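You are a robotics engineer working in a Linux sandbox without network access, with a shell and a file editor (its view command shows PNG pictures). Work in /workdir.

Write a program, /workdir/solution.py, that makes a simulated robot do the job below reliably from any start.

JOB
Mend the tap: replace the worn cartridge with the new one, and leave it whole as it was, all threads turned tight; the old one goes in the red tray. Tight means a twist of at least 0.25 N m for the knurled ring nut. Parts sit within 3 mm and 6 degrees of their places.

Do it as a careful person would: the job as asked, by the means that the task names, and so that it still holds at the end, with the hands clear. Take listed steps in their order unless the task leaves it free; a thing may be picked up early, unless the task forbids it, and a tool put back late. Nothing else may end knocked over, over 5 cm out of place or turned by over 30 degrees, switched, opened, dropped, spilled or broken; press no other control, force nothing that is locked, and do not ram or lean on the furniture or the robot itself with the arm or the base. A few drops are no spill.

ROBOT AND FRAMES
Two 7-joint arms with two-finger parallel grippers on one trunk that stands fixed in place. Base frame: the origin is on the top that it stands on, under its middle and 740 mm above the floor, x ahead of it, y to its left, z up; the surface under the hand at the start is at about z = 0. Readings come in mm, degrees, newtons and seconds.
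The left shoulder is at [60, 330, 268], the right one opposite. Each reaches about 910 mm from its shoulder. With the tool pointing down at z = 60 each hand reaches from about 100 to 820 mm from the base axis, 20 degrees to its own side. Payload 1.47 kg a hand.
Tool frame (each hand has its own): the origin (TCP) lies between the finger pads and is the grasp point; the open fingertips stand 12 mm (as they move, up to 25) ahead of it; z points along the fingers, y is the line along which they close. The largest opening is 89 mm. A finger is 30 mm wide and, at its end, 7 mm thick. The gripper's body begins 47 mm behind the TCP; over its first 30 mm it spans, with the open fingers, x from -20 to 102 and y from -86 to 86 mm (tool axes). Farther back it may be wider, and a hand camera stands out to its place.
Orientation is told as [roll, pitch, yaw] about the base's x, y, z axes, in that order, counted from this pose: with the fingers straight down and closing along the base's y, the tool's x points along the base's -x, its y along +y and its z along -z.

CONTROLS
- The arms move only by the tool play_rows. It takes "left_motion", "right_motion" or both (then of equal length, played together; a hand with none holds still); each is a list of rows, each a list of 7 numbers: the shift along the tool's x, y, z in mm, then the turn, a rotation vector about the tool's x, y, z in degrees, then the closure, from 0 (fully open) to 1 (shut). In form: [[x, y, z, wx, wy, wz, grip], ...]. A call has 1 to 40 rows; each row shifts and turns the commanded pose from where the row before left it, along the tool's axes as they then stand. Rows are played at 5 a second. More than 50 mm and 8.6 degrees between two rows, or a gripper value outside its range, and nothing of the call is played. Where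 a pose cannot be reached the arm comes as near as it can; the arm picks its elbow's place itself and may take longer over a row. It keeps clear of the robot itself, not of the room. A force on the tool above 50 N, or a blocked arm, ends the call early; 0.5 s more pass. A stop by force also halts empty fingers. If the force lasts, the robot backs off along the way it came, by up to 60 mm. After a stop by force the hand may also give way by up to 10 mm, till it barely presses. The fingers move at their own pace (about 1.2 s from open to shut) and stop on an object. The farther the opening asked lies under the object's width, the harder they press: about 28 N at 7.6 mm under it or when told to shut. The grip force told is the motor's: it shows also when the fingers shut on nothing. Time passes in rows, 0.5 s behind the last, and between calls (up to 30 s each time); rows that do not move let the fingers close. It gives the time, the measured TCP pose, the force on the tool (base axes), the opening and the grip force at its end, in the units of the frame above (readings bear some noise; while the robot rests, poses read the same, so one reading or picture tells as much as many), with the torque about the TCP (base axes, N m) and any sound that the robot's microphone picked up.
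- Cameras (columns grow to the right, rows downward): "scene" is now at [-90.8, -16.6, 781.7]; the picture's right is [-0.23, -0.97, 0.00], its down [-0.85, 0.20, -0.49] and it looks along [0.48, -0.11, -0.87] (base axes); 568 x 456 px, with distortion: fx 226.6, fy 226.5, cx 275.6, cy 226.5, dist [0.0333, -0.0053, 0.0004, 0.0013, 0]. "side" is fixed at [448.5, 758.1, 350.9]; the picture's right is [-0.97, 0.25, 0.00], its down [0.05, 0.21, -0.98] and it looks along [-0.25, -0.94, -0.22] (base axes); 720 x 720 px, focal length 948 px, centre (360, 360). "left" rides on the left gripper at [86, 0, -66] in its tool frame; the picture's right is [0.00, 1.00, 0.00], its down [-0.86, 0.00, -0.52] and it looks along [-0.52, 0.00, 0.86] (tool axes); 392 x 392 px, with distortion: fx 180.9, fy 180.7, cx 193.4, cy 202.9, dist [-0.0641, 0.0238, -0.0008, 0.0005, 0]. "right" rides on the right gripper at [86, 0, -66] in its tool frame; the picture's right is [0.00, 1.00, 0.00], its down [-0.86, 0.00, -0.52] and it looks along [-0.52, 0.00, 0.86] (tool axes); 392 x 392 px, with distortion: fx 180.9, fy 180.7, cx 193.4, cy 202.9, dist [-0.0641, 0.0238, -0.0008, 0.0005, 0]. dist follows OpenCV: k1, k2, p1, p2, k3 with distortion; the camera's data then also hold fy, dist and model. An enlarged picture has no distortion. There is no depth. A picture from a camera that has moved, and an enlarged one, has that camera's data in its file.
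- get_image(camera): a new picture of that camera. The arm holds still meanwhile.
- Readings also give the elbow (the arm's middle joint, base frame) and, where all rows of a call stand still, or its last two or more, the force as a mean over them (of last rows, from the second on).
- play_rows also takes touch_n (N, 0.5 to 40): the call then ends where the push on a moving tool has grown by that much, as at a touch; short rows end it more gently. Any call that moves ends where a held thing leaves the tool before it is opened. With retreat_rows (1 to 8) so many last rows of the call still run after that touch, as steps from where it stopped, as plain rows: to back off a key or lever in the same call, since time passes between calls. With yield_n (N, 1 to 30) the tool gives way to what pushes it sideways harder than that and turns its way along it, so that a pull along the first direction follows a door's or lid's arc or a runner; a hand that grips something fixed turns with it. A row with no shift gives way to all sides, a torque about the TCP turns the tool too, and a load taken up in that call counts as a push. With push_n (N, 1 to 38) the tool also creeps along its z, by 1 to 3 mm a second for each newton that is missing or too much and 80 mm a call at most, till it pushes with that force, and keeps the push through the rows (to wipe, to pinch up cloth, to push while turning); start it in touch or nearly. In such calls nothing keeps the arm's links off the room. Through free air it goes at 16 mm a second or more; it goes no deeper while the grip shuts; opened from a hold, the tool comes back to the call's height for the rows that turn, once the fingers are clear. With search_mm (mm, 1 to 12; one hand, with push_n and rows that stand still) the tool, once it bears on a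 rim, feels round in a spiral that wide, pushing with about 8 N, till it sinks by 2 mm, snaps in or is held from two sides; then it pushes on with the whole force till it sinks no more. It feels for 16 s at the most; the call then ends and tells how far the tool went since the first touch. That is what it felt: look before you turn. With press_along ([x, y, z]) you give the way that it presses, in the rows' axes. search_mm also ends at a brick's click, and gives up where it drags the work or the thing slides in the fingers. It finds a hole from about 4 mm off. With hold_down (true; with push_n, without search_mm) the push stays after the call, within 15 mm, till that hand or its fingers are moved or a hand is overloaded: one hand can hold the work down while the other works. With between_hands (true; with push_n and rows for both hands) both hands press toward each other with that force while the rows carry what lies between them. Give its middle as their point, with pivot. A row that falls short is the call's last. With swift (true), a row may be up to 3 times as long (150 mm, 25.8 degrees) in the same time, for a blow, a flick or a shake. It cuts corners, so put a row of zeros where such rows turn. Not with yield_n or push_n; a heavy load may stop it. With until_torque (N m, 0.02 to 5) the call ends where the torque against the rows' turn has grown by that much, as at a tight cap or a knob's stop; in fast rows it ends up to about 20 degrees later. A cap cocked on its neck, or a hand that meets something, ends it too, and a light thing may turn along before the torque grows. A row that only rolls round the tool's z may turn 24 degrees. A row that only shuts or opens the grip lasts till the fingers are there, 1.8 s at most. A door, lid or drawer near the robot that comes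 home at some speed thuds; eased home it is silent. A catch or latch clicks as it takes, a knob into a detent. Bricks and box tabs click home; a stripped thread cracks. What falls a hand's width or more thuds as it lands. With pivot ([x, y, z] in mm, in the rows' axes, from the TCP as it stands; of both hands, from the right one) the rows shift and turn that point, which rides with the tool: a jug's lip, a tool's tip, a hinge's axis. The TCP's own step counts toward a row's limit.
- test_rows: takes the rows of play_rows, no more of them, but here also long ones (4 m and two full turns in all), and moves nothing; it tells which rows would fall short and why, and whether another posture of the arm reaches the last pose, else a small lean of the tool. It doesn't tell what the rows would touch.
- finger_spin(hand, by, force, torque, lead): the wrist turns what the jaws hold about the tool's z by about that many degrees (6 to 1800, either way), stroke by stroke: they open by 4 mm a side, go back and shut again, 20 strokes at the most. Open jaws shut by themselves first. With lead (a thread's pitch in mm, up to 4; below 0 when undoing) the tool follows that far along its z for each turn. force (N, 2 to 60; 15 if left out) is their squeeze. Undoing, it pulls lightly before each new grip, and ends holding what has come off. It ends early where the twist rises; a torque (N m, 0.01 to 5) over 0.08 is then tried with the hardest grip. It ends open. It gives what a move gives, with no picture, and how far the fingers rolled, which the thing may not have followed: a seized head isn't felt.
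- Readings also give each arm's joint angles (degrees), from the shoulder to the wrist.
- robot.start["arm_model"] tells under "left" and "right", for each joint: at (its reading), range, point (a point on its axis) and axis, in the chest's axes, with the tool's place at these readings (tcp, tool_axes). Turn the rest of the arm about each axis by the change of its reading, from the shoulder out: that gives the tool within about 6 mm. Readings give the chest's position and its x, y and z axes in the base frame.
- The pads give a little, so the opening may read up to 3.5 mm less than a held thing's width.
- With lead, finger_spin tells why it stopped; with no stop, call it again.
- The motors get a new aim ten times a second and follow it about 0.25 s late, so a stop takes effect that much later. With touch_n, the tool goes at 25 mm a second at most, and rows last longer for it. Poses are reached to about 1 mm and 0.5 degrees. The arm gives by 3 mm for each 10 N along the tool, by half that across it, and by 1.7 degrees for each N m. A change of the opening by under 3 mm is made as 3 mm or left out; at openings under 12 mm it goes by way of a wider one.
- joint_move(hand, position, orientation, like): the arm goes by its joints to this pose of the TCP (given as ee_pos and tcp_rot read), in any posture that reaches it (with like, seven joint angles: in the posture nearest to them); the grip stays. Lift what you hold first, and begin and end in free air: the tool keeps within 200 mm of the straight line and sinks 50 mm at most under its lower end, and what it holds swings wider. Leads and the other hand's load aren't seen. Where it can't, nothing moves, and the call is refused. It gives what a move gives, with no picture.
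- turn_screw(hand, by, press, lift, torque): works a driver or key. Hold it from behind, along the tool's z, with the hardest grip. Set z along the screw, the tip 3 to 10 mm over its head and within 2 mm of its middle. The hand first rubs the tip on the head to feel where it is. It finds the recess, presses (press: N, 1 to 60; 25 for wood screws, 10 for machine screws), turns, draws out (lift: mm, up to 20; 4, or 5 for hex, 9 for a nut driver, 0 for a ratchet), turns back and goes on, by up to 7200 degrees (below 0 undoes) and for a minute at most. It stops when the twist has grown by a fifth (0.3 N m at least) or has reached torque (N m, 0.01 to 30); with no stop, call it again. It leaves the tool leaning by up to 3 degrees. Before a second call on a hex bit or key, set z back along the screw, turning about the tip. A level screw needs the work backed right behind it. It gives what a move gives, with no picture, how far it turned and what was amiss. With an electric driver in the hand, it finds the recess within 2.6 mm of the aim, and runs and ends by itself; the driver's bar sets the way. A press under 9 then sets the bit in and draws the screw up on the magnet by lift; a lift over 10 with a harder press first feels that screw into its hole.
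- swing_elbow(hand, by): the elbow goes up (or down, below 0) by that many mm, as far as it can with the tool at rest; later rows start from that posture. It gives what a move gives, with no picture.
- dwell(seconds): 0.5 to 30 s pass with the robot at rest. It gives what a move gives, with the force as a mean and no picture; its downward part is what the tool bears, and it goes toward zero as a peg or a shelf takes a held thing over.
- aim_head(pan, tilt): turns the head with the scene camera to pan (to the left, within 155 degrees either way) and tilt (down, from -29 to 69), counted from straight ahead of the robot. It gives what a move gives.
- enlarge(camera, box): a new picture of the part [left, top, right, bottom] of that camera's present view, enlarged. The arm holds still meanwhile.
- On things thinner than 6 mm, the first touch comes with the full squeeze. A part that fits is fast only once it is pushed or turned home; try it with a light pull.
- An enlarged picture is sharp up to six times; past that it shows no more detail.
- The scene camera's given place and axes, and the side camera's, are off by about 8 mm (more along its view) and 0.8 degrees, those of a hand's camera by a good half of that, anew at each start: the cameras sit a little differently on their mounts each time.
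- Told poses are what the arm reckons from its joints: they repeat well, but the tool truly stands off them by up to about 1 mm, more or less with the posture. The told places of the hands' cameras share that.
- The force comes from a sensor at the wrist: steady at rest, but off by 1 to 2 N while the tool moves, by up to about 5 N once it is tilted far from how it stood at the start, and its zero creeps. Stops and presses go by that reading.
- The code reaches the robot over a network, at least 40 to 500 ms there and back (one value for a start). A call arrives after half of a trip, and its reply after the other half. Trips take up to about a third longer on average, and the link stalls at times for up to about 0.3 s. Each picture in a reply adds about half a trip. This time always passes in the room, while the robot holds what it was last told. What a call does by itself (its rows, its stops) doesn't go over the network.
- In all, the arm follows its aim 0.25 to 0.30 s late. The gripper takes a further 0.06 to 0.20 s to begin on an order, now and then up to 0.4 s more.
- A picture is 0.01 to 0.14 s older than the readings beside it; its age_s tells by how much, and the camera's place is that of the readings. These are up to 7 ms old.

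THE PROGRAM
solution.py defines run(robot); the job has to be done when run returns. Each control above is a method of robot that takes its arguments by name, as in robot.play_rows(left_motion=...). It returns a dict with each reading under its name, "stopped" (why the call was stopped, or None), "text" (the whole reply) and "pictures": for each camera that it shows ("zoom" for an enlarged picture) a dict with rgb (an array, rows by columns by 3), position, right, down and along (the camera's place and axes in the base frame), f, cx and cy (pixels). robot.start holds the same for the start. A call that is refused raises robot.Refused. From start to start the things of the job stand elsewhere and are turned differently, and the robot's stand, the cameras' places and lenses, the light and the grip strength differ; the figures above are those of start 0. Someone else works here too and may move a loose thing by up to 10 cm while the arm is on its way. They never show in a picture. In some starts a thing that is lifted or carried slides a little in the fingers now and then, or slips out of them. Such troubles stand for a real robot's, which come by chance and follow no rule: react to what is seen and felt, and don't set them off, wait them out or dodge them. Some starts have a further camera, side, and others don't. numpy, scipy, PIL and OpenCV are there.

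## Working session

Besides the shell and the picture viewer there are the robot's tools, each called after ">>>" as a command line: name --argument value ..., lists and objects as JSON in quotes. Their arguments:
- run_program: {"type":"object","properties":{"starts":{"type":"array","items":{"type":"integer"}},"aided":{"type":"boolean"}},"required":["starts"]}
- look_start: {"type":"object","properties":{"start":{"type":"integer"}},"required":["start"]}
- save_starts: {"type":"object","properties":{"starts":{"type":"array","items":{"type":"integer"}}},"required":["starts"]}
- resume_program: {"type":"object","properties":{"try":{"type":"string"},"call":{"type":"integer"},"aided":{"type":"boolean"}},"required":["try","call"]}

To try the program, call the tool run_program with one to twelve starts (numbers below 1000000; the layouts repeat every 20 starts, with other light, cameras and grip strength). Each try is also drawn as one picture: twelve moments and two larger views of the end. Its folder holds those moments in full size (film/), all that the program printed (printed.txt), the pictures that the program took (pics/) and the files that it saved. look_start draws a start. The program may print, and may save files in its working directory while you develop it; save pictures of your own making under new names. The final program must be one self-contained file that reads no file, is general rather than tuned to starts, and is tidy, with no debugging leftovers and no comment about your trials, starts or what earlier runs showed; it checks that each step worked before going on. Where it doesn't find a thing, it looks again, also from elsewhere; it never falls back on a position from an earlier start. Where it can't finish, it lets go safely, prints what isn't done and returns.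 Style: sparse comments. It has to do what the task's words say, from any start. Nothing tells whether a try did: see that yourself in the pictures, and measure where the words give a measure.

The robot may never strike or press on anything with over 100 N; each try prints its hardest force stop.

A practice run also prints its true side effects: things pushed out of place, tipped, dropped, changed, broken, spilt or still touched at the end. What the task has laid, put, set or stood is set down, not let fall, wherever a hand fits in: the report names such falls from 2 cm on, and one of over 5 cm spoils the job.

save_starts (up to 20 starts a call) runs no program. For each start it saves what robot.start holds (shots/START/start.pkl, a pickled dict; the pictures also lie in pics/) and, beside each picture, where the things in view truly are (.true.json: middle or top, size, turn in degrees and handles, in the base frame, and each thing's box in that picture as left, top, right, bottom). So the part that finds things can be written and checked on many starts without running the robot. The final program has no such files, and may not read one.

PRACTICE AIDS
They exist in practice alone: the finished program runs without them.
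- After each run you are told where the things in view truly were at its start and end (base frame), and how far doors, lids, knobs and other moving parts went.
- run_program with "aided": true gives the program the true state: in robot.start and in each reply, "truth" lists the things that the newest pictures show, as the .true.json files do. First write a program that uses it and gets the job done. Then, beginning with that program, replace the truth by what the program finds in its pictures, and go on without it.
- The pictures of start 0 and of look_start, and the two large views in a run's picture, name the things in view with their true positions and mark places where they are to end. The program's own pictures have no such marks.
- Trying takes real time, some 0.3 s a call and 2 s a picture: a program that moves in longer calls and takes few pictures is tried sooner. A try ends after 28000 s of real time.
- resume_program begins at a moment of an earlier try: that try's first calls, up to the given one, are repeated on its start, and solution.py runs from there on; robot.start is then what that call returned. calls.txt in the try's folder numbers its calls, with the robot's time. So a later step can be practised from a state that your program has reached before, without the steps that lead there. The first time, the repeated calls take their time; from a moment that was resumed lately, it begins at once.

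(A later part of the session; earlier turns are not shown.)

>>> run_program --starts '[0,1,2,7,10,11]' --aided true

```text
start 0: the program ran to its end; ended at 757 s after 546 calls; force stops 0; side effects: tp dome on the floor; picture: runs/024_start0/film.png
truly, at the start (base frame, mm): new cartridge middle [206.0, 86.0, 39.0], turned -69.0 degrees; chrome dome middle [320.0, 50.0, 122.0], turned -90.0 degrees; mixer lever middle [286.0, 50.0, 158.0], turned -90.0 degrees; worn cartridge middle [318.0, 50.0, 121.0], turned -90.0 degrees; scrap top [225.0, -128.0, 4.0], turned 38.0 degrees; leaflet middle [570.0, 41.0, 133.0], turned -90.0 degrees; red tray middle [225.0, -128.0, 13.0], turned 38.0 degrees
truly, at the end (base frame, mm): new cartridge middle [318.0, 50.0, 121.0], turned -91.0 degrees; knurled ring nut middle [320.0, 50.0, 117.0], turned -108.0 degrees; chrome dome middle [564.0, -631.0, -723.0], turned -135.0 degrees; mixer lever middle [262.0, 216.0, 14.0], turned -119.0 degrees; worn cartridge middle [224.0, -132.0, 43.0], turned -115.0 degrees; scrap top [225.0, -128.0, 4.0], turned 38.0 degrees; leaflet middle [571.0, 41.0, 133.0], turned -90.0 degrees; red tray middle [225.0, -128.0, 13.0], turned 38.0 degrees
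new cartridge: the held thing left the tool
ring nut: the held thing left the tool
dome: the held thing left the tool
dome: the hand has no room
Stopped: the dome was not found. Not done: snap the dome on, snap the lever on.

start 1: the program ran to its end; ended at 980 s after 584 calls; force stops 0; side effects: none; picture: runs/024_start1/film.png
truly, at the start (base frame, mm): new cartridge middle [393.0, 35.0, 39.0], turned 47.0 degrees; chrome dome middle [220.0, 150.0, 122.0], turned -90.0 degrees; mixer lever middle [186.0, 150.0, 158.0], turned -90.0 degrees; worn cartridge middle [218.0, 150.0, 121.0], turned -90.0 degrees; scrap top [271.0, -191.0, 4.0], turned -107.0 degrees; leaflet middle [462.0, 320.0, 133.0], turned -106.0 degrees; red tray middle [271.0, -191.0, 13.0], turned -107.0 degrees
truly, at the end (base frame, mm): new cartridge middle [219.0, 150.0, 121.0], turned -91.0 degrees; knurled ring nut middle [220.0, 150.0, 117.0], turned -84.0 degrees; chrome dome middle [220.0, 150.0, 122.0], turned -54.0 degrees; mixer lever middle [198.0, -118.0, 18.0], turned -44.0 degrees; worn cartridge middle [272.0, -195.0, 43.0], turned -83.0 degrees; scrap top [274.0, -195.0, 4.0], turned -107.0 degrees; leaflet middle [462.0, 320.0, 133.0], turned -106.0 degrees; red tray middle [274.0, -195.0, 13.0], turned -107.0 degrees
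dome: the held thing left the tool
new cartridge: the held thing left the tool
dome: the held thing left the tool
lever: the held thing left the tool
Stopped: the lever was not found. Not done: snap the lever on.

start 2: the program ran to its end; ended at 524 s after 358 calls; force stops 0; side effects: tp worn was dropped, not set down; picture: runs/024_start2/film.png
truly, at the start (base frame, mm): new cartridge middle [202.0, -14.0, 39.0], turned 87.0 degrees; chrome dome middle [170.0, 200.0, 122.0], turned -90.0 degrees; mixer lever middle [136.0, 200.0, 158.0], turned -90.0 degrees; scrap top [173.0, -155.0, 4.0], turned -76.0 degrees; leaflet middle [413.0, 230.0, 133.0], turned -89.0 degrees
truly, at the end (base frame, mm): new cartridge middle [202.0, -14.0, 39.0], turned 87.0 degrees; knurled ring nut middle [417.0, -102.0, 9.0], turned -131.0 degrees; chrome dome middle [240.0, 74.0, 17.0], turned 20.0 degrees; mixer lever middle [297.0, -49.0, 14.0], turned -148.0 degrees; worn cartridge middle [115.0, -39.0, 15.0], turned -26.0 degrees; scrap top [173.0, -155.0, 4.0], turned -76.0 degrees; leaflet middle [413.0, 230.0, 133.0], turned -89.0 degrees
worn cartridge: the held thing left the tool
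worn cartridge: the hand has no room
worn cartridge: the hand has no room
worn cartridge: the hand has no room
worn cartridge: the hand has no room
worn cartridge: the hand has no room
worn cartridge: the hand has no room
worn cartridge: the hand has no room
Stopped: the worn cartridge could not be handled. Not done: put the worn cartridge in the tray, fit the new cartridge, tighten the ring nut, snap the dome on, snap the lever on.

start 7: the program ran to its end; ended at 530 s after 343 calls; force stops 0; side effects: none; picture: runs/024_start7/film.png
truly, at the start (base frame, mm): new cartridge middle [267.0, 181.0, 39.0], turned -100.0 degrees; chrome dome middle [170.0, 150.0, 122.0], turned -90.0 degrees; mixer lever middle [136.0, 150.0, 158.0], turned -90.0 degrees; scrap top [52.0, -175.0, 4.0], turned -61.0 degrees; leaflet middle [504.0, 131.0, 133.0], turned -88.0 degrees
truly, at the end (base frame, mm): new cartridge middle [267.0, 181.0, 39.0], turned -100.0 degrees; chrome dome middle [170.0, 150.0, 122.0], turned -90.0 degrees; mixer lever middle [304.0, -16.0, 14.0], turned -162.0 degrees; worn cartridge middle [169.0, 150.0, 121.0], turned -90.0 degrees; scrap top [52.0, -175.0, 4.0], turned -61.0 degrees; leaflet middle [504.0, 131.0, 133.0], turned -88.0 degrees; red tray middle [52.0, -175.0, 13.0], turned -61.0 degrees; contact glue tube middle [490.0, 660.0, 75.0], turned -99.0 degrees
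lever: the held thing left the tool
lever: there is no free place for it
lever: there is no free place for it
lever: there is no free place for it
lever: there is no free place for it
lever: there is no free place for it
lever: there is no free place for it
lever: there is no free place for it
Stopped: the lever could not be handled. Not done: take the lever off, take the dome off, unscrew the ring nut, put the worn cartridge in the tray, fit the new cartridge, tighten the ring nut, snap the dome on, snap the lever on.

start 10: the program ran to its end; ended at 377 s after 250 calls; force stops 0; side effects: none; picture: runs/024_start10/film.png
truly, at the start (base frame, mm): new cartridge middle [319.0, 210.0, 39.0], turned 103.0 degrees; chrome dome middle [220.0, 200.0, 122.0], turned -90.0 degrees; mixer lever middle [186.0, 200.0, 158.0], turned -90.0 degrees; scrap top [165.0, -12.0, 4.0], turned -103.0 degrees; leaflet middle [512.0, 223.0, 133.0], turned -85.0 degrees; contact glue tube middle [540.0, 710.0, 75.0], turned -99.0 degrees; red tray middle [165.0, -12.0, 13.0], turned -103.0 degrees
truly, at the end (base frame, mm): new cartridge middle [319.0, 210.0, 39.0], turned 103.0 degrees; knurled ring nut middle [220.0, 200.0, 117.0], turned -90.0 degrees; chrome dome middle [220.0, 200.0, 122.0], turned -90.0 degrees; mixer lever middle [277.0, -22.0, 14.0], turned 74.0 degrees; worn cartridge middle [218.0, 200.0, 121.0], turned -90.0 degrees; scrap top [129.0, -22.0, 4.0], turned -85.0 degrees; leaflet middle [512.0, 223.0, 133.0], turned -85.0 degrees; red tray middle [129.0, -22.0, 13.0], turned -85.0 degrees
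lever: the held thing left the tool
lever: the hand has no room
Stopped: the lever was not found. Not done: take the lever off, take the dome off, unscrew the ring nut, put the worn cartridge in the tray, fit the new cartridge, tighten the ring nut, snap the dome on, snap the lever on.

start 11: the program ran to its end; ended at 887 s after 588 calls; force stops 0; side effects: none; picture: runs/024_start11/film.png
truly, at the start (base frame, mm): new cartridge middle [353.0, 4.0, 39.0], turned -16.0 degrees; chrome dome middle [270.0, 100.0, 122.0], turned -90.0 degrees; mixer lever middle [236.0, 100.0, 158.0], turned -90.0 degrees; worn cartridge middle [268.0, 100.0, 121.0], turned -90.0 degrees; scrap top [339.0, -123.0, 4.0], turned 143.0 degrees; leaflet middle [536.0, 139.0, 133.0], turned -90.0 degrees; red tray middle [339.0, -123.0, 13.0], turned 143.0 degrees
truly, at the end (base frame, mm): new cartridge middle [269.0, 100.0, 121.0], turned -91.0 degrees; chrome dome middle [270.0, 100.0, 122.0], turned 29.0 degrees; mixer lever middle [237.0, 100.0, 158.0], turned -90.0 degrees; worn cartridge middle [340.0, -122.0, 43.0], turned -163.0 degrees; scrap top [339.0, -123.0, 4.0], turned 143.0 degrees; red tray middle [339.0, -123.0, 13.0], turned 143.0 degrees; leaflet middle [536.0, 139.0, 133.0], turned -90.0 degrees
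dome: the held thing left the tool
ring nut: the held thing left the tool
new cartridge: the held thing left the tool
dome: it is not where it was
```

```bash
cd /workdir; wc -l src/*.py dev/*.py; cat mk lg; ls runs | tail -20
```

```text
   168 src/1_geom.py
   159 src/2_vision.py
   183 src/3_arm.py
   223 src/4_bench.py
    91 src/5_search.py
   455 src/6_job.py
   157 dev/a1.py
   182 dev/a2.py
   185 dev/a3.py
    41 dev/calib.py
    28 dev/drop.py
    20 dev/e1.py
    30 dev/e2.py
    14 dev/e3.py
    16 dev/e4.py
    27 dev/e5.py
    23 dev/e6.py
    18 dev/e7.py
    31 dev/e8.py
    17 dev/e9.py
     5 dev/ed.py
    23 dev/feas.py
    23 dev/flip.py
    70 dev/lib.py
    18 dev/off.py
    20 dev/tools.py
    90 dev/trace.py
    39 dev/world.py
  2356 total
#!/bin/sh
cd /workdir; cat src/*.py "$@" > solution.py; python3 -c "import ast;ast.parse(open('solution.py').read())"
#!/bin/sh
# lg run [from] [count]
grep -v "test_rows\|^  File\|^    [~^]\|play_rows R\|swing_elbow R" runs/$1/log.txt | cut -c1-${W:-210} | tail -n +${2:-13} | head -${3:-200}
020_start7
020_start8
020_start9
021_start0
021_start1
021_start12
022_start0
022_start1
022_start12
022_start8
023_start0
023_start1
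023_start10
023_start8
024_start0
024_start1
024_start10
024_start11
024_start2
024_start7
```

```bash
cd /workdir; cat src/1_geom.py src/2_vision.py
```

```text
"""Replace a mixer tap's cartridge with the left arm and its hand camera. Units: mm, degrees, N."""
import contextlib
import functools
import itertools
import math

import cv2
import numpy as np
from scipy import ndimage
from scipy.optimize import least_squares, minimize
from scipy.spatial.transform import Rotation

UP = np.array([0.0, 0.0, 1.0])
FLAT = np.array([1.0, 1.0, 0.0])


class Mishap(Exception):
    """A step went wrong and may be tried again."""


class NoRoom(Mishap):
    """The hand cannot get to a place."""


class GiveUp(Exception):
    """The job cannot be finished."""


# Geometry

def unit(angle):
    angle = np.radians(angle)
    return np.stack([np.cos(angle), np.sin(angle), 0 * angle], -1)


def bearing(vector):
    return math.degrees(math.atan2(vector[1], vector[0]))


def wrap(angle):
    return (angle + 180) % 360 - 180


def span(vector):
    return np.linalg.norm(np.asarray(vector)[..., :2], axis=-1)


def turned(yaw=0.0, pitch=0.0, roll=0.0):
    return Rotation.from_euler("xyz", [roll, pitch, yaw], degrees=True).as_matrix()


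def lattice(xs, ys, zs):
    return np.stack(np.meshgrid(xs, ys, zs, indexing="ij"), -1).reshape(-1, 3).astype(float)


def around(reach, step):
    return step * np.arange(-(reach // step), reach // step + 1)


class Pose:
    def __init__(self, origin, axes=np.eye(3)):
        self.origin, self.axes = np.array(origin, float), axes

    def __call__(self, points):
        return self.origin + np.asarray(points) @ self.axes.T

    def __matmul__(self, other):
        return Pose(self(other.origin), self.axes @ other.axes)

    def inverse(self):
        return Pose(-self.origin @ self.axes, self.axes.T)

    @property
    def heading(self):
        return bearing(self.axes[:, 0])

    @property
    def tilt(self):
        return math.degrees(math.acos(np.clip(self.axes[2, 2], -1, 1)))


class Solid:
    """A box between two corners in a frame, or the upright cylinder inside that box."""

    def __init__(self, pose, low, high, cylinder=False):
        self.pose, self.back, self.cylinder = pose, pose.inverse(), cylinder
        self.low, self.high = np.array(low, float), np.array(high, float)

    @classmethod
    def post(cls, pose, radius, height):
        return cls(pose, (-radius, -radius, 0), (radius, radius, height), True)

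    def gap(self, points):
        local = self.back(points)
        out = np.maximum(self.low - local, local - self.high)
        if self.cylinder:
            out = np.stack([span(local) - self.high[0], out[..., 2]], -1)
        return np.linalg.norm(np.maximum(out, 0), axis=-1) + np.minimum(out.max(-1), 0)

    def corners(self):
        if self.cylinder:
            ring = self.high[0] * unit(np.arange(0, 360, 30))
            return self.pose(np.vstack([ring, ring + self.high[2] * UP]))
        return self.pose(lattice(*zip(self.low, self.high)))


class Shape:
    """A turned part: its (radius, height) profile, plus a handle along x and painted dots."""

    def __init__(self, profile, handle=None, dots=()):
        self.profile, self.dots = np.array(profile, float), dots
        self.radius, self.height = self.profile.max(0)
        self.handle = Solid(Pose((0, 0, 0)), *handle) if handle else None
        section = cv2.fillPoly(np.zeros((400, 160), np.uint8), [np.int32(4 * self.profile + [0, 8])], 1)
        self.section = cv2.erode(section, np.ones((5, 5), np.uint8)) > 0

    def solids(self, pose):
        solids = [Solid.post(pose, self.radius, self.height)]
        return solids + ([Solid(pose, self.handle.low, self.handle.high)] if self.handle else [])

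    def corners(self, pose):
        return np.vstack([solid.corners() for solid in self.solids(pose)])

    def laid(self, point, axes):
        """The pose in which the part, so turned, rests with its middle over a point."""
        lowest = self.corners(Pose((0, 0, 0), axes))[:, 2].min()
        return Pose(point - self.height / 2 * axes[:, 2] * FLAT - lowest * UP, axes)

    def middle(self, pose):
        return pose(self.height / 2 * UP)

    def contains(self, points):
        rows = np.clip(4 * points[..., 2] + 8, 0, 399).astype(int)
        inside = self.section[rows, np.clip(4 * span(points), 0, 159).astype(int)]
        return inside | (self.handle.gap(points) < -0.5) if self.handle else inside

    def outline(self, eye):
        """Points on the edges that an eye sees, and the edges' directions, in the part's frame."""
        points, directions, lines = [], [], []
        rings = [(0, r, h) for r, h in self.profile if r > 0] + list(self.dots)
        for side, radius, height in rings:
            angles = np.linspace(0, 360, max(14, int(2.5 * radius)), endpoint=False)
            points.append(radius * unit(angles) + [0, side, height])
            directions.append(unit(angles + 90))
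        for (r0, h0), (r1, h1) in zip(self.profile, self.profile[1:]):
            if h0 - h1 > 5 and abs(r0 - r1) < 1 and span(eye) > r0 > 0:
                for sign in (-1, 1):
                    rim = r0 * unit(bearing(eye) + sign * math.degrees(math.acos(r0 / span(eye))))
                    lines.append((rim + h0 * UP, rim + h1 * UP))
        if self.handle:
            lines += [(a, b) for a, b in itertools.combinations(self.handle.corners(), 2)
                      if np.count_nonzero(a - b) == 1 and max(a[0], b[0]) > 2 * self.radius]
        for a, b in lines:
            length = np.linalg.norm(b - a)
            points.append(np.linspace(a, b, int(length / 3) + 3)[1:-1])
            directions.append(np.tile((b - a) / length, (len(points[-1]), 1)))
        points, directions = np.vstack(points), np.vstack(directions)
        rays = (eye - points) / np.linalg.norm(eye - points, axis=1, keepdims=True)
        seen = ~self.contains(points + rays * np.geomspace(1, 90, 40)[:, None, None]).any(0)
        return points[seen], directions[seen]


LEVER = Shape([(0, 27), (18.9, 27), (21.1, 22.3), (21.1, 15.4), (20.9, 0), (0, 0)],
              handle=((18, -10, 19), (88, 10, 26.5)), dots=((4, 2.8, 27), (-4, 2.8, 27)))
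DOME = Shape([(11.9, 32.9), (22.4, 30.5), (26.1, 23.8), (25.7, 0), (23.5, 0), (23.5, 23), (21, 29)])
NUT = Shape([(12.5, 17.8), (22.2, 17.6), (22.2, 0), (19, 0), (19, 15), (11.7, 16.4)])
CARTRIDGE = Shape([(0, 77.8), (4.2, 77.8), (5.1, 76.5), (5.1, 55.6), (10, 55.6), (11.1, 54), (11.1, 40),
                   (14.9, 40), (14.9, 1.6), (0, 0)])


# Vision

class View:
    """A picture whose camera is corrected by a mounting error: a shift and a turn in its own axes."""

    def __init__(self, picture, error, green):
        self.picture, self.green = picture, green
        axes = np.array([picture["right"], picture["down"], picture["along"]], float).T
        self.camera = Pose(picture["position"], axes) @ Pose(error[:3], turned(*error[:2:-1]))
        self.eye, self.axes = self.camera.origin, self.camera.axes
        self.fields = {}

    def project(self, points):
        local = (np.asarray(points) - self.eye) @ self.axes
        depth = np.maximum(local[..., 2], 1)
        x, y = np.clip(local[..., 0] / depth, -2, 2), np.clip(local[..., 1] / depth, -2, 2)
        if "dist" in self.picture:
            k1, k2, p1, p2, k3 = self.picture["dist"]
            r2 = x * x + y * y
            gain = 1 + r2 * (k1 + r2 * (k2 + r2 * k3))
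            x, y = (x * gain + 2 * p1 * x * y + p2 * (r2 + 2 * x * x),
                    y * gain + 2 * p2 * x * y + p1 * (r2 + 2 * y * y))
        f = self.picture["f"]
        return np.stack([f * x + self.picture["cx"], self.picture.get("fy", f) * y + self.picture["cy"]], -1)

    def scale(self, point):
        return self.picture["f"] / ((point - self.eye) @ self.axes[:, 2])

    def sample(self, image, points):
        """Values of an image under a two-dimensional array of points; zero outside the picture."""
        return cv2.remap(np.float32(image), np.float32(self.project(points)), None, cv2.INTER_LINEAR)

    def logs(self, blur):
        return np.log(cv2.GaussianBlur(np.float32(self.picture["rgb"]), (0, 0), blur) + 8)

    def tint(self):
        logs = self.logs(0.8)
        return np.dstack([logs[..., 0] - logs[..., 1], logs[..., 2] - logs[..., 1]]) - self.green

    def table_tint(self):
        """The tint of the table, which is the least red of the large surfaces."""
        tints = self.tint()[:220].reshape(-1, 2)
        rough = np.median(tints[tints[:, 0] < np.percentile(tints[:, 0], 20)], 0)
        return np.median(tints[span(tints - rough) < 0.1], 0)

    def colour(self, name):
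        red, blue = np.moveaxis(self.tint(), -1, 0)
        return {"table": np.hypot(red - 0.02, blue - 0.01) < 0.09,
                "paper": np.hypot(red - 0.16, blue - 0.13) < 0.09,
                "wood": (abs(red - 0.34) < 0.13) & (abs(blue + 0.21) < 0.18),
                "red": (red > 0.45) & (blue > -0.15),
                "blue": blue - red > 0.35,
                "brass": (blue < -0.45) & (red > 0.1)}[name]

    def edges(self, blur):
        """Edge direction as a unit vector at twice its angle, so that light and dark sides agree."""
        if blur not in self.fields:
            logs = self.logs(1.4)
            gx, gy = cv2.Sobel(logs, -1, 1, 0) / 8, cv2.Sobel(logs, -1, 0, 1) / 8
            xx, yy, xy = (gx * gx).sum(2), (gy * gy).sum(2), (gx * gy).sum(2)
            field = np.dstack([yy - xx, -2 * xy]) / (xx + yy + 0.03 ** 2)[..., None]
            self.fields[blur] = cv2.GaussianBlur(field, (0, 0), blur)
        return self.fields[blur]

    def agreement(self, outline, pose, shifts, blur):
        """How well the picture's edges follow an outline at a pose, for each of the shifts."""
        points = pose(outline[0])
        along = self.project(points + 0.1 * outline[1] @ pose.axes.T) - self.project(points)
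        angle = 2 * np.arctan2(along[:, 1], along[:, 0])
        found = self.sample(self.edges(blur), points + shifts[:, None])
        return (found[..., 0] @ np.cos(angle) + found[..., 1] @ np.sin(angle)) / len(points)


def fit(views, shape, guesses, reach, free="xy"):
    """The pose near the guesses that fits the views best, and its score from 0 to 1.

    free names what is refined: shifts along x, y, z and turns a, b, c about them.
    """
    def outlines(pose):
        return [shape.outline(pose.inverse()(view.eye)) for view in views]

    def scores(lines, pose, shifts, blur):
        return np.mean([v.agreement(line, pose, shifts, blur) for v, line in zip(views, lines)], 0)

    def varied(pose, values):
        change = np.zeros(6)
        change[["xyzabc".index(name) for name in free]] = values
        turn = Rotation.from_rotvec(np.radians(2 * change[3:])).as_matrix()
        return Pose(pose.origin + change[:3], turn @ pose.axes)

    def refine(pose):
        for blur, size in ((coarse, step), (0.8, 0.5)):
            lines = outlines(pose)
            simplex = size * np.vstack([np.zeros(len(free)), np.eye(len(free))])
            best = minimize(lambda x: -scores(lines, varied(pose, x), np.zeros((1, 3)), blur)[0], simplex[0],
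                            method="Nelder-Mead", options=dict(initial_simplex=simplex, xatol=0.05, fatol=1e-3))
            pose = varied(pose, best.x)
        return pose, -best.fun

    step, coarse = (1.5, 2.5) if max(reach) <= 12 else (2.5, 5)
    shifts = lattice(*(around(r, step) for r in reach))
    rough = []
    for guess in guesses:
        values = scores(outlines(guess), guess, shifts, coarse)
        rough.append((Pose(guess.origin + shifts[values.argmax()], guess.axes), values.max()))
    rough.sort(key=lambda item: -item[1])
    return max((refine(pose) for pose, _ in rough[:4]), key=lambda item: item[1])


def find_lug(view, pose):
    """The cartridge's pose turned so that x points at its red lug, or None if no lug shows."""
    lug = lattice((15.5, 16.7, 17.8), np.linspace(-2.2, 2.2, 7), (32, 35, 38, 40))
    points = np.array([pose(lug @ turned(angle).T) for angle in range(360)])
    red = view.sample(np.clip(view.tint()[..., 0] / 0.5, 0, 1) * ~view.colour("brass"), points).mean(1)
    contrast = red - np.maximum(np.roll(red, 25), np.roll(red, -25))
    peak = int(ndimage.gaussian_filter1d(contrast, 2, mode="wrap").argmax())
    return Pose(pose.origin, pose.axes @ turned(peak)) if contrast[peak] > 0.35 else None


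class Plan:
    """Colours of several views laid on a level plane, except where a sheet stands in the way."""

    STEP = 4
    XS, YS = np.arange(-100, 860, STEP), np.arange(-700, 700, STEP)

    def __init__(self, views, height, sheet=None):
        self.views, self.sheet = views, sheet
        self.points = lattice(self.XS, self.YS, [height]).reshape(len(self.XS), len(self.YS), 3)

    def visible(self, view):
        if not self.sheet:
            return True
        eye, points = self.sheet.back(view.eye), self.sheet.back(self.points)
        share = np.clip(eye[0] / (eye[0] - points[..., :1] + 1e-9), 0, 1)
        return self.sheet.gap(self.sheet.pose(eye + share * (points - eye))) > 1

    def layer(self, colour):
        return np.max([view.sample(view.colour(colour), self.points) * self.visible(view) for view in self.views], 0)

    def match(self, patches, headings, region, least):
        """The pose at which patches (colour, weight, x0, x1, half width) collect most, or None if too little."""
        offsets = around(260, self.STEP)
        window = lattice(offsets, offsets, [0]).reshape(len(offsets), len(offsets), 3)
        layers = {colour: self.layer(colour) for colour, *_ in patches}
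        allowed, best = region.gap(self.points) <= 0, (None, least)
        for heading in headings:
            x, y = window @ unit(heading), window @ unit(heading + 90)
            total = 0
            for colour, weight, x0, x1, half in patches:
                kernel = np.float32((x > x0) & (x < x1) & (abs(y) < half))
                total = total + cv2.filter2D(layers[colour], -1, kernel * weight / kernel.sum())
            total = np.where(allowed, total, -1)
            if total.max() > best[1]:
                near = ndimage.label(total > total.max() - 0.01)[0]
                place = self.points[near == near.flat[total.argmax()]].mean(0) * FLAT
                best = Pose(place, turned(heading)), total.max()
        return best[0]
```

```bash
cd /workdir; cat src/3_arm.py
```

```text
# Arms. A stance is a hand's place with its yaw, pitch and roll; the yaw counts whole turns of the wrist.
# A hand's frame is its tool frame turned upright, so that its camera stands out along -x.

TOOL = np.diag([-1.0, 1.0, -1.0])
SHOULDER = np.array([60.0, 330.0, 0.0])
EYE, WRIST = np.array([-86.0, 0.0, 66.0]), 250 * UP
REACH = 690
WIDEST = 88.8
FINGERTIPS = 25


def stance(point, yaw, pitch=0.0, roll=0.0):
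    return np.array([*point, yaw, pitch, roll])


def frame(place):
    return Pose(place[:3], turned(*place[3:]))


def raised(place, by):
    return place + stance(by * UP, 0)


def backed(place, by):
    return stance(frame(place)(by * UP), *place[3:])


def carried(place, old, new):
    """A stance moved along with a thing that went from an old pose to a new one."""
    change = new @ old.inverse()
    return stance(change(place[:3]), place[3] + change.heading, place[4])


def yaws(first=0.0, step=15):
    return first + np.arange(-360, 450, step)


def hand_boxes(opening):
    """Corners of boxes round a hand's body, camera, wrist and fingers, in the hand's frame."""
    boxes = [((-20, -45, 47), (20, 45, 77)), ((-38, -50, 77), (38, 50, 200)), ((-104, -20, 47), (-70, 20, 100)),
             ((-50, -50, 200), (50, 50, 300))]
    for out, low, high in ((12, -24, 2), (24, 2, 42), (42, 42, 77)):
        boxes += [((-15, y, low), (15, y + out, high)) for y in (opening / 2, -opening / 2 - out)]
    return boxes


@functools.lru_cache
def hull(opening):
    """Points on those boxes."""
    return np.vstack([lattice(*(np.linspace(a, b, 2 + int(b - a > 25) + int(b - a > 80)) for a, b in zip(*box)))
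                      for box in hand_boxes(opening)])


class Arm:
    def __init__(self, robot, side):
        self.robot, self.side, self.reply = robot, side, robot.start
        self.sign = 1 if side == "left" else -1
        self.shoulder = SHOULDER * [1, self.sign, 1]
        self.opening, self.sounds = min(self.width, WIDEST), ""
        self.error, self.green, self.lens = np.zeros(6), None, None
        self.held = self.hold = None
        self.aim = stance(self.position, self.easy_yaw(self.position) + self.sign * self.read("joint angles")[6])
        self.aim = self.measured

    def easy_yaw(self, point):
        """The yaw at which the wrist stands in the middle of its range."""
        return 180 * self.sign + bearing(point[:3] - self.shoulder)

    def read(self, name):
        return np.array(self.reply[f"{self.side}_{name}"], float)

    @property
    def position(self):
        return self.read("ee_pos")

    @property
    def force(self):
        return self.read("contact_force")

    @property
    def width(self):
        return float(self.read("gripper_width"))

    @property
    def measured(self):
        roll, pitch, yaw = self.read("tcp_rot")
        return np.array([*self.position, self.aim[3] + wrap(yaw - self.aim[3]), pitch, roll])

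    @property
    def hand(self):
        return frame(self.measured)

    def call(self, control, **arguments):
        reply = getattr(self.robot, control)(**arguments)
        self.reply = {**self.reply, **reply}
        self.sounds += reply["text"].partition("heard:")[2].split("\n")[0]
        return reply

    def rows(self, start, goal, step, turn):
        change = goal - start
        count = math.ceil(max(np.linalg.norm(change[:3]) / step, np.abs(change[3:]).sum() / turn, 1))
        frames = [frame(place) for place in np.linspace(start, goal, count + 1)]
        moves = [before.inverse() @ after for before, after in zip(frames, frames[1:])]
        return [[*TOOL @ move.origin, *TOOL @ Rotation.from_matrix(move.axes).as_rotvec(degrees=True),
                 1 - self.opening / WIDEST] for move in moves]

    def can_follow(self, places):
        legs = zip([self.aim, *places], places)
        rows = [row for start, goal in legs for row in self.rows(start, goal, 120, 45)]
        return "fall short" not in self.robot.test_rows(**{f"{self.side}_motion": rows})["text"]

    def move(self, goal, step=35, turn=8, hold=0, **guard):
        """Go straight to a stance. True if the guard, a touch or a twist, ended the move."""
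        rows = self.rows(self.aim, goal, step, turn) + self.rows(goal, goal, step, turn) * hold
        for first in range(0, len(rows), 40):
            reply = self.call("play_rows", **{f"{self.side}_motion": rows[first:first + 40]}, **guard)
            self.aim = self.aim + (goal - self.aim) * min(1, 40 / (len(rows) - first))
            if reply["stopped"]:
                self.aim = self.measured
                if guard and "asked" in reply["stopped"]:
                    return True
                if "left the tool" in reply["stopped"] and self.opening > 0:
                    return self.move(goal, step, turn, hold, **guard)
                raise Mishap(reply["stopped"])
        return False

    def reach(self, goal, within=0.5, **pace):
        """Go to a stance in free air, and correct by the readings."""
        self.move(goal, hold=1, **pace)
        for _ in range(2):
            if np.abs(self.measured - goal).max() < within:
                return
            self.aim = self.measured
            self.move(goal, hold=1, **pace)
        if np.abs(self.measured - goal).max() > within + 2:
            self.aim = self.measured
            raise Mishap("the arm fell short")

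    def rest(self, rows=1):
        self.move(self.aim, hold=rows - 1)

    def jaws(self, opening):
        self.opening = min(opening, WIDEST)
        self.rest(3)

    def bear(self, height, limit, zero):
        """Push or pull toward a height in small steps, giving way sideways, up to a force or a sound."""
        way, heard = np.sign(height - self.position[2]), self.sounds
        for _ in range(45):
            force = self.force - zero
            if way * (height - self.position[2]) < 0.3 or abs(force[2]) > limit or self.sounds != heard:
                return
            self.move(self.aim + stance(0.1 * force * FLAT + 2 * way * UP, 0), hold=2)

    def relax(self):
        self.move(self.measured, hold=1)

    def raise_elbow(self):
        """Bring the elbow back over the line from shoulder to wrist when it has drifted sideways."""
        if abs((self.read("elbow") - self.shoulder) @ unit(self.easy_yaw(self.hand(WRIST)) + 90)) > 70:
            self.call("swing_elbow", hand=self.side, by=150)

    def view(self, picture):
        return View(picture, self.error, self.green)

    def look(self):
        picture = self.call("get_image", camera=self.side)["pictures"][self.side]
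        self.lens = picture, self.hand
        if self.green is None:
            self.green = View(picture, self.error, 0).table_tint()
        return self.view(picture)

    def zoom(self, centre, half):
        """An enlarged view of so many mm round a point."""
        picture, hand = self.lens
        view, point = self.view(picture), hand(self.hand.inverse()(centre))
        size = min(picture["rgb"].shape[:2])
        half = int(np.clip(half * view.scale(point), 20, size // 2))
        x, y = (int(np.clip(value, half, size - half)) for value in view.project(point))
        reply = self.call("enlarge", camera=self.side, box=[x - half, y - half, x + half, y + half])
        return self.view(reply["pictures"]["zoom"])
```

```bash
cd /workdir; cat src/4_bench.py src/5_search.py
```

```text
# The bench

CEILING = 330
CRUISE = 100
OUTLOOKS = ((300, 100, 20), (230, -20, 0), (260, -60, 200), (330, 220, 200), (420, -20, 110), (400, 250, 60))
BOARD = (("wood", 2, -56, 56, 65), ("wood", -1.5, -80, 80, 90))
TRAY = (("red", 2, -66, 66, 51), ("red", -1.7, -86, 86, 71))
LEAFLET = (("paper", 1, 0, 30, 210), ("table", 1, -30, -4, 240), ("table", -3, 0, 30, 210), ("table", 2, 0, 30, 250))
BLUE_BODY = (("blue", 1, -12, 12, 12),)
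BOARD_TOP, TRAY_FLOOR = 15, 4
BACK_WALL, SIDE_WALL = 450, 685  # room behind the tap and to its right
BASE = Pose((0, 0, 0))
ROBOT = (Solid.post(Pose(SHOULDER), 66, 340), Solid.post(Pose(SHOULDER * [1, -1, 1]), 66, 340),
         Solid.post(BASE, 54, 45), Solid(BASE, (-80, -28, 0), (80, 28, 110)), Solid(BASE, (-95, -25, 0), (15, 25, 800)))


class Part:
    """seat: height of its foot on the tap. grip: height of the TCP over its foot. width: what the jaws then read.

    facing: for a part that must point along the spout, its best heading in the hand.
    tips: the opening with which the fingertips press on its top.
    """

    def __init__(self, name, shape, seat, grip, width, facing=None, tips=4):
        self.name, self.shape, self.seat, self.grip, self.width = name, shape, seat, grip, width
        self.facing, self.tips, self.opening, self.pose = facing, tips, width + 19, None


class Bench:
    """What is known of the work place, and how the left hand gets about in it and looks at it."""

    def __init__(self, robot):
        self.arm = self.left = Arm(robot, "left")
        self.right = Arm(robot, "right")
        self.troubles = (Mishap, GiveUp, robot.Refused)
        self.lever = Part("lever", LEVER, 144, 23, 41.6, facing=0, tips=12)
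        self.dome = Part("dome", DOME, 105, 26, 51.3, tips=26)
        self.nut = Part("ring nut", NUT, 108, 24, 44.4)
        self.worn = Part("worn cartridge", CARTRIDGE, 82, 67, 21.7)
        self.new = Part("new cartridge", CARTRIDGE, 82, 67, 21.7, facing=165)
        self.parts = (self.lever, self.dome, self.nut, self.worn, self.new)
        self.tap = self.tray = self.leaflet = None

    @property
    def other(self):
        return self.right if self.arm is self.left else self.left

    def seat(self, part):
        return self.tap @ Pose(part.seat * UP)

    def on_tap(self, point):
        return span(point[:3] - self.tap.origin) < 8

    def in_tray(self, points):
        return (np.abs(self.tray.inverse()(points))[..., :2] < (62, 47)).all(-1)

    def floor(self, points):
        """Height of the surface under points: the board, the tray or the table."""
        on_board = (np.abs(self.tap.inverse()(points))[..., :2] < (57, 66)).all(-1)
        return BOARD_TOP * on_board + TRAY_FLOOR * self.in_tray(points)

    def solids(self, part=None, tap=True):
        """All known things but the part; without tap, not the tap and what is on it either."""
        solids = [*ROBOT] + ([self.leaflet] if self.leaflet else [])
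        if self.tap:
            solids += [Solid(self.tap, (-2000, -2000, 0), (-BACK_WALL, 2000, 2000)),
                       Solid(self.tap, (-2000, SIDE_WALL, 0), (2000, 2000, 2000))]
        if self.tray:
            solids += [Solid(self.tray @ Pose((0, 0, 0), turned(side)), (x - 6, -y - 5, 0), (x + 6, y + 5, 25))
                       for side, x, y in ((0, 64, 50), (90, 49, 65), (180, 64, 50), (270, 49, 65))]
        if self.tap and tap:
            solids += [Solid(self.tap, (-57, -66, 0), (57, 66, 10)), Solid(self.tap, (-12, -86, 0), (12, 86, 10)),
                       Solid.post(self.tap, 26, 117), Solid(self.tap, (0, -12, 40), (124, 12, 82))]
        for other in self.parts:
            if other.pose and other not in (part, self.left.held, self.right.held) and (tap or not self.on_tap(other.pose.origin)):
                solids += other.shape.solids(other.pose)
        return solids

    def room(self, points, part=None, tap=True):
        """The least gap between known things and each row of points."""
        return np.min([solid.gap(points).min(-1) for solid in self.solids(part, tap)], 0)

    def hand_room(self, place, part):
        hand, tap = frame(place), not self.on_tap(place)
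        corners = np.vstack([solid.corners() for solid in self.solids(part, tap)])
        gaps = [Solid(hand, *box).gap(corners).min() for box in hand_boxes(part.opening)]
        return min(self.room(hand(hull(part.opening)), part, tap), *gaps)

    def travel(self, goal, onward=()):
        """Go up, across and down to a stance, past all known things. False if there is no such way."""
        arm, start, ways = self.arm, self.arm.aim, []
        body = hull(round(max(arm.opening, arm.width)))
        if arm.held:
            body = np.vstack([body, arm.held.shape.corners(arm.hold)])
        heights = np.linspace(max(start[2], goal[2]), max(start[2], CEILING), 16)
        for middle in ((start + goal) / 2, np.r_[start[:3], goal[3:]], np.r_[goal[:3], start[3:]]):
            path = np.vstack([np.linspace(start, middle, 8), np.linspace(middle, goal, 8)])
            swept = np.vstack([frame(raised(place, -place[2]))(body) for place in path])
            for height in heights:
                high = height + swept[:, 2].min() > (CRUISE if span(goal - start) > 25 else 20)
                if high and self.room(swept + height * UP) > 10:
                    ways.append([raised(place, height - place[2]) for place in (start, middle, goal)])
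                    break
        for rise, middle, over in sorted(ways, key=lambda way: way[0][2] // 40):
            if arm.can_follow([rise, middle, over, goal, *onward]):
                straight = np.allclose(middle, (rise + over) / 2)
                for place in [rise, over] if straight else [rise, middle, over]:
                    if np.abs(place - arm.aim).max() > 1:
                        arm.move(place, step=self.pace)
                arm.raise_elbow()
                arm.reach(goal, within=1.5, step=self.pace)
                return True
        return False

    @property
    def pace(self):
        return 15 if self.arm.held or self.arm is self.right else 35

    def approach(self, options, lift, part):
        """Travel to a height over the best of some (stance, cost) options that has room and is in reach."""
        ranked = []
        for goal, cost in options:
            strain = abs(goal[3] - self.arm.easy_yaw(goal))
            if strain < 165 and span(frame(goal)(WRIST) - self.arm.shoulder) < REACH:
                room = self.hand_room(goal, part)
                if room > 3:
                    ranked.append((cost + 3 * max(0, 25 - room) + 0.05 * strain + max(0, strain - 130), goal))
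        for _, goal in sorted(ranked, key=lambda item: item[0])[:25]:
            if self.travel(raised(goal, lift), [goal]):
                return goal
        raise NoRoom("the hand has no room")

    def sight(self, part, guess, reach, free="xy", view=None):
        """The part's pose near a guess as the camera sees it now, or None."""
        view = view or self.arm.zoom(part.shape.middle(guess), 45 + reach[0] / 2)
        turns, free = ((-8, 0, 8), free + "c") if part is self.lever else ((0,), free)
        pose, score = fit([view], part.shape, [Pose(guess.origin, turned(t) @ guess.axes) for t in turns], reach, free)
        return pose if score > 0.3 else None

    def sweep(self):
        """Wide views of the bench, one more each time."""
        views = []
        for x, y, yaw in OUTLOOKS:
            if self.travel(stance((x, y, CEILING), yaw)):
                views.append(self.arm.look())
                yield views

    def stow(self, arm):
        """Put an empty hand out of the other one's way."""
        active, self.arm = self.arm, arm
        side = np.clip(self.tap.origin[1] - SIDE_WALL + 180, -420, -260)
        home = stance((290, 400, CEILING), 180) if arm is self.left else stance((470, side, CEILING), -40)
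        try:
            if not self.travel(home):
                raise NoRoom(f"the {arm.side} hand cannot make way")
        finally:
            self.arm = active

    def use(self, arm):
        if arm is not self.arm:
            self.stow(self.arm)
            self.arm = arm

    def survey(self):
        """Find the tap, the leaflet, the tray and the new cartridge."""
        self.right.opening = 0
        self.right.move(raised(self.right.aim, CEILING - self.right.aim[2]))
        if self.right.aim[1] > -60:
            self.right.move(stance((470, -60, CEILING), -15))
        self.right.move(stance((470, -260, CEILING), -40))
        self.left.move(raised(self.left.aim, CEILING - self.left.aim[2]))
        for views in self.sweep():
            if len(views) >= 3 and self.lay_out(views):
                break
        if not (self.tap and self.tray):
            raise GiveUp("the tap or the tray was not found")
        self.stow(self.right)
        self.calibrate()
        self.lay_out([self.arm.view(view.picture) for view in views], tap=self.tap)
        for part in (self.lever, self.dome, self.nut, self.worn):
            part.pose = self.seat(part)

    def lay_out(self, views, tap=None):
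        plan = Plan(views, 0)
        foot = plan.match(LEAFLET, range(-45, 46, 3), Solid(BASE, (200, -250, -1), (700, 550, 50)), 1.5)
        if foot:
            self.leaflet = Solid(foot @ Pose((-10, 0, 0), turned(pitch=27)), (0, -225, -100), (200, 225, 305))
        region = Solid(BASE, (-40, -400, -1), (570, 500, 50))
        self.tap = tap or Plan(views, BOARD_TOP, self.leaflet).match(BOARD, range(150, 211, 6), region, 0.6)
        self.tray = Plan(views, 14, self.leaflet).match(TRAY, range(0, 180, 10), region, 0.6) or self.tray
        self.new.pose = Plan(views, 22, self.leaflet).match(BLUE_BODY, [0], region, 0.3) or self.new.pose
        return self.leaflet and self.tap and self.tray and self.new.pose

    def calibrate(self):
        """Find the tap's axis and the camera's mounting error from the lever, seen from all round."""
        def misfit(values):
            seat = Pose((*values[6:8], self.lever.seat), turned(values[8]))
            misses = [values[:3] / 5, values[3:6] / 0.6]
            for picture, seen in sightings:
                camera = View(picture, values[:6], 0).camera
                pose = camera @ seen
                miss = (pose(top) - seat(top)) @ camera.axes
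                ray = seen(top) / np.linalg.norm(seen(top))
                misses += [np.cross(miss, ray) / 0.3, [miss @ ray / 2, wrap(pose.heading - seat.heading) / 0.8]]
            return np.concatenate(misses)

        top, sightings, easy = self.lever.shape.height * UP, [], self.arm.easy_yaw(self.tap.origin)
        values = np.r_[self.arm.error, self.tap.origin[:2], self.tap.heading]
        for height, turn in ((285, 110), (210, 110), (210, 40), (210, -40), (210, -110), (285, -110), (250, 0)):
            self.lever.pose = self.seat(self.lever)
            if not self.travel(stance(self.tap(height * UP), easy + turn)):
                continue
            reach = (6, 6, 6) if sightings else (25, 25, 10)
            view = self.arm.zoom(self.lever.pose(top / 2), 45 + reach[0])
            pose = self.sight(self.lever, self.lever.pose, reach, "xyz", view)
            if pose:
                sightings.append((view.picture, view.camera.inverse() @ pose))
                values = least_squares(misfit, values, loss="soft_l1").x
                self.arm.error, self.tap = values[:6], Pose((*values[6:8], 0), turned(values[8]))
        if len(sightings) < 4:
            raise GiveUp("the tap's lever was not seen well enough")


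# Finding a part that has fallen or has been moved

class Finder(Bench):

    def overlook(self, point, part, not_from=None):
        """Go to where the camera has a clear view of a place on the bench."""
        options = []
        for height, aside, yaw in itertools.product((200, 290), (0, -200, 200), range(0, 360, 30)):
            place = point * FLAT + height * UP + aside * unit(yaw + 90)
            goal = stance(place, self.arm.easy_yaw(place) + wrap(yaw - self.arm.easy_yaw(place)))
            eye = frame(goal)(EYE)
            room = self.room(np.linspace(eye, point * FLAT + 45 * UP, 30), part)
            alike = not_from is not None and span(eye - not_from) < 110
            far = max(0, span(place - self.arm.shoulder) - 600)
            options.append((goal, 0.1 * height + 0.2 * abs(aside) + 4 * max(0, 30 - room) + 80 * alike + far))
        return self.approach(options, 0, part)

    def resting(self, shape, point):
        """The poses in which a part can lie at a point."""
        headings, point = range(0, 360, 15), point * FLAT + self.floor(point) * UP
        if shape.handle:
            return [shape.laid(point - 25 * unit(heading), turned(heading, droop, roll))
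                    for heading in headings for droop, roll in ((0, 0), (7, 90), (0, 180), (7, 270))]
        lying = [turned(heading, tilt) for heading in headings for tilt in (85, 90)]
        return [shape.laid(point, axes) for axes in (turned(), turned(0, 180), *lying)]

    def identify(self, point, part):
        """The part's pose if it is what lies near a point, judged from two sides; otherwise None."""
        def match(shape, free="xyc"):
            return fit(views, shape, self.resting(shape, point), (30, 30, 0), free)

        views = [self.arm.zoom(point + 15 * UP, 85)]
        self.overlook(point, part, not_from=views[0].eye)
        views.append(self.arm.zoom(point + 15 * UP, 85))
        pose, score = match(part.shape)
        leaning, leaning_score = match(part.shape, "xyzabc")
        if leaning_score > max(0.55, score + 0.1):
            pose, score = leaning, leaning_score
        if score < 0.45 or any(match(shape)[1] > score for shape in {LEVER, DOME, NUT} - {part.shape}):
            return None
        body = pose(lattice(around(10, 5), around(10, 5), range(4, 40, 4)))[None]
        blue = np.mean([view.sample(view.colour("blue"), body) for view in views]) > 0.15
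        return pose if part.shape is not CARTRIDGE or blue == (part is self.new) else None

    def left_on_tap(self, part):
        """Whether the part sits on or over its seat."""
        seat = self.seat(part)
        self.approach([(stance(self.tap(230 * UP), yaw), 0) for yaw in yaws()], 0, part)
        guesses = [seat @ Pose(9 * UP, turned(turn)) for turn in (range(0, 360, 15) if part is self.lever else [0])]
        view = self.arm.zoom(part.shape.middle(guesses[0]), 70)
        pose, score = fit([view], part.shape, guesses, (0, 0, 21), "zc" if part is self.lever else "z")
        if score > 0.35 and pose.origin[2] > part.seat - 3:
            part.pose = pose
        return part.pose is not None

    def search(self, part):
        """Look for a part wherever the bench has not yet been seen bare, nearest to its last place first."""
        hint, part.pose = part.shape.middle(part.pose or self.tap), None
        if span(hint - self.tap.origin) < 70 and self.left_on_tap(part):
            return
        cells = Plan([], 0).points
        floor = self.floor(cells)
        cells = cells + floor[..., None] * UP
        unclear = (cells[..., 0] > 40) & (span(cells - hint) < 450)
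        unclear &= self.room((cells * FLAT + 12 * UP)[..., None, :], part) > 0
        point = hint
        for _ in range(30):
            try:
                self.overlook(point, part)
                view = self.arm.look()
                for colour, height in (("table", 0), ("wood", BOARD_TOP), ("red", TRAY_FLOOR)):
                    bare = ndimage.binary_erosion(view.colour(colour), iterations=2)
                    unclear &= (view.sample(bare, cells) < 0.5) | (floor != height)
                near = ndimage.binary_opening(unclear, np.ones((3, 3))) & (span(cells - point) < 40)
                if near.sum() > 25:
                    point = cells[near].mean(0)
                    part.pose = self.identify(point, part)
                    if part.pose:
                        return
            except NoRoom:
                pass
            unclear &= span(cells - point) > 25
            solid, wide = (ndimage.uniform_filter(np.float32(unclear), size) for size in (6, 30))
            cost = np.where(solid > 0.7, span(cells - hint) + 400 * wide, np.inf)
            if np.isinf(cost.min()):
                break
            point = cells.reshape(-1, 3)[cost.argmin()]
        if not self.left_on_tap(part):
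            raise GiveUp(f"the {part.name} was not found")
```

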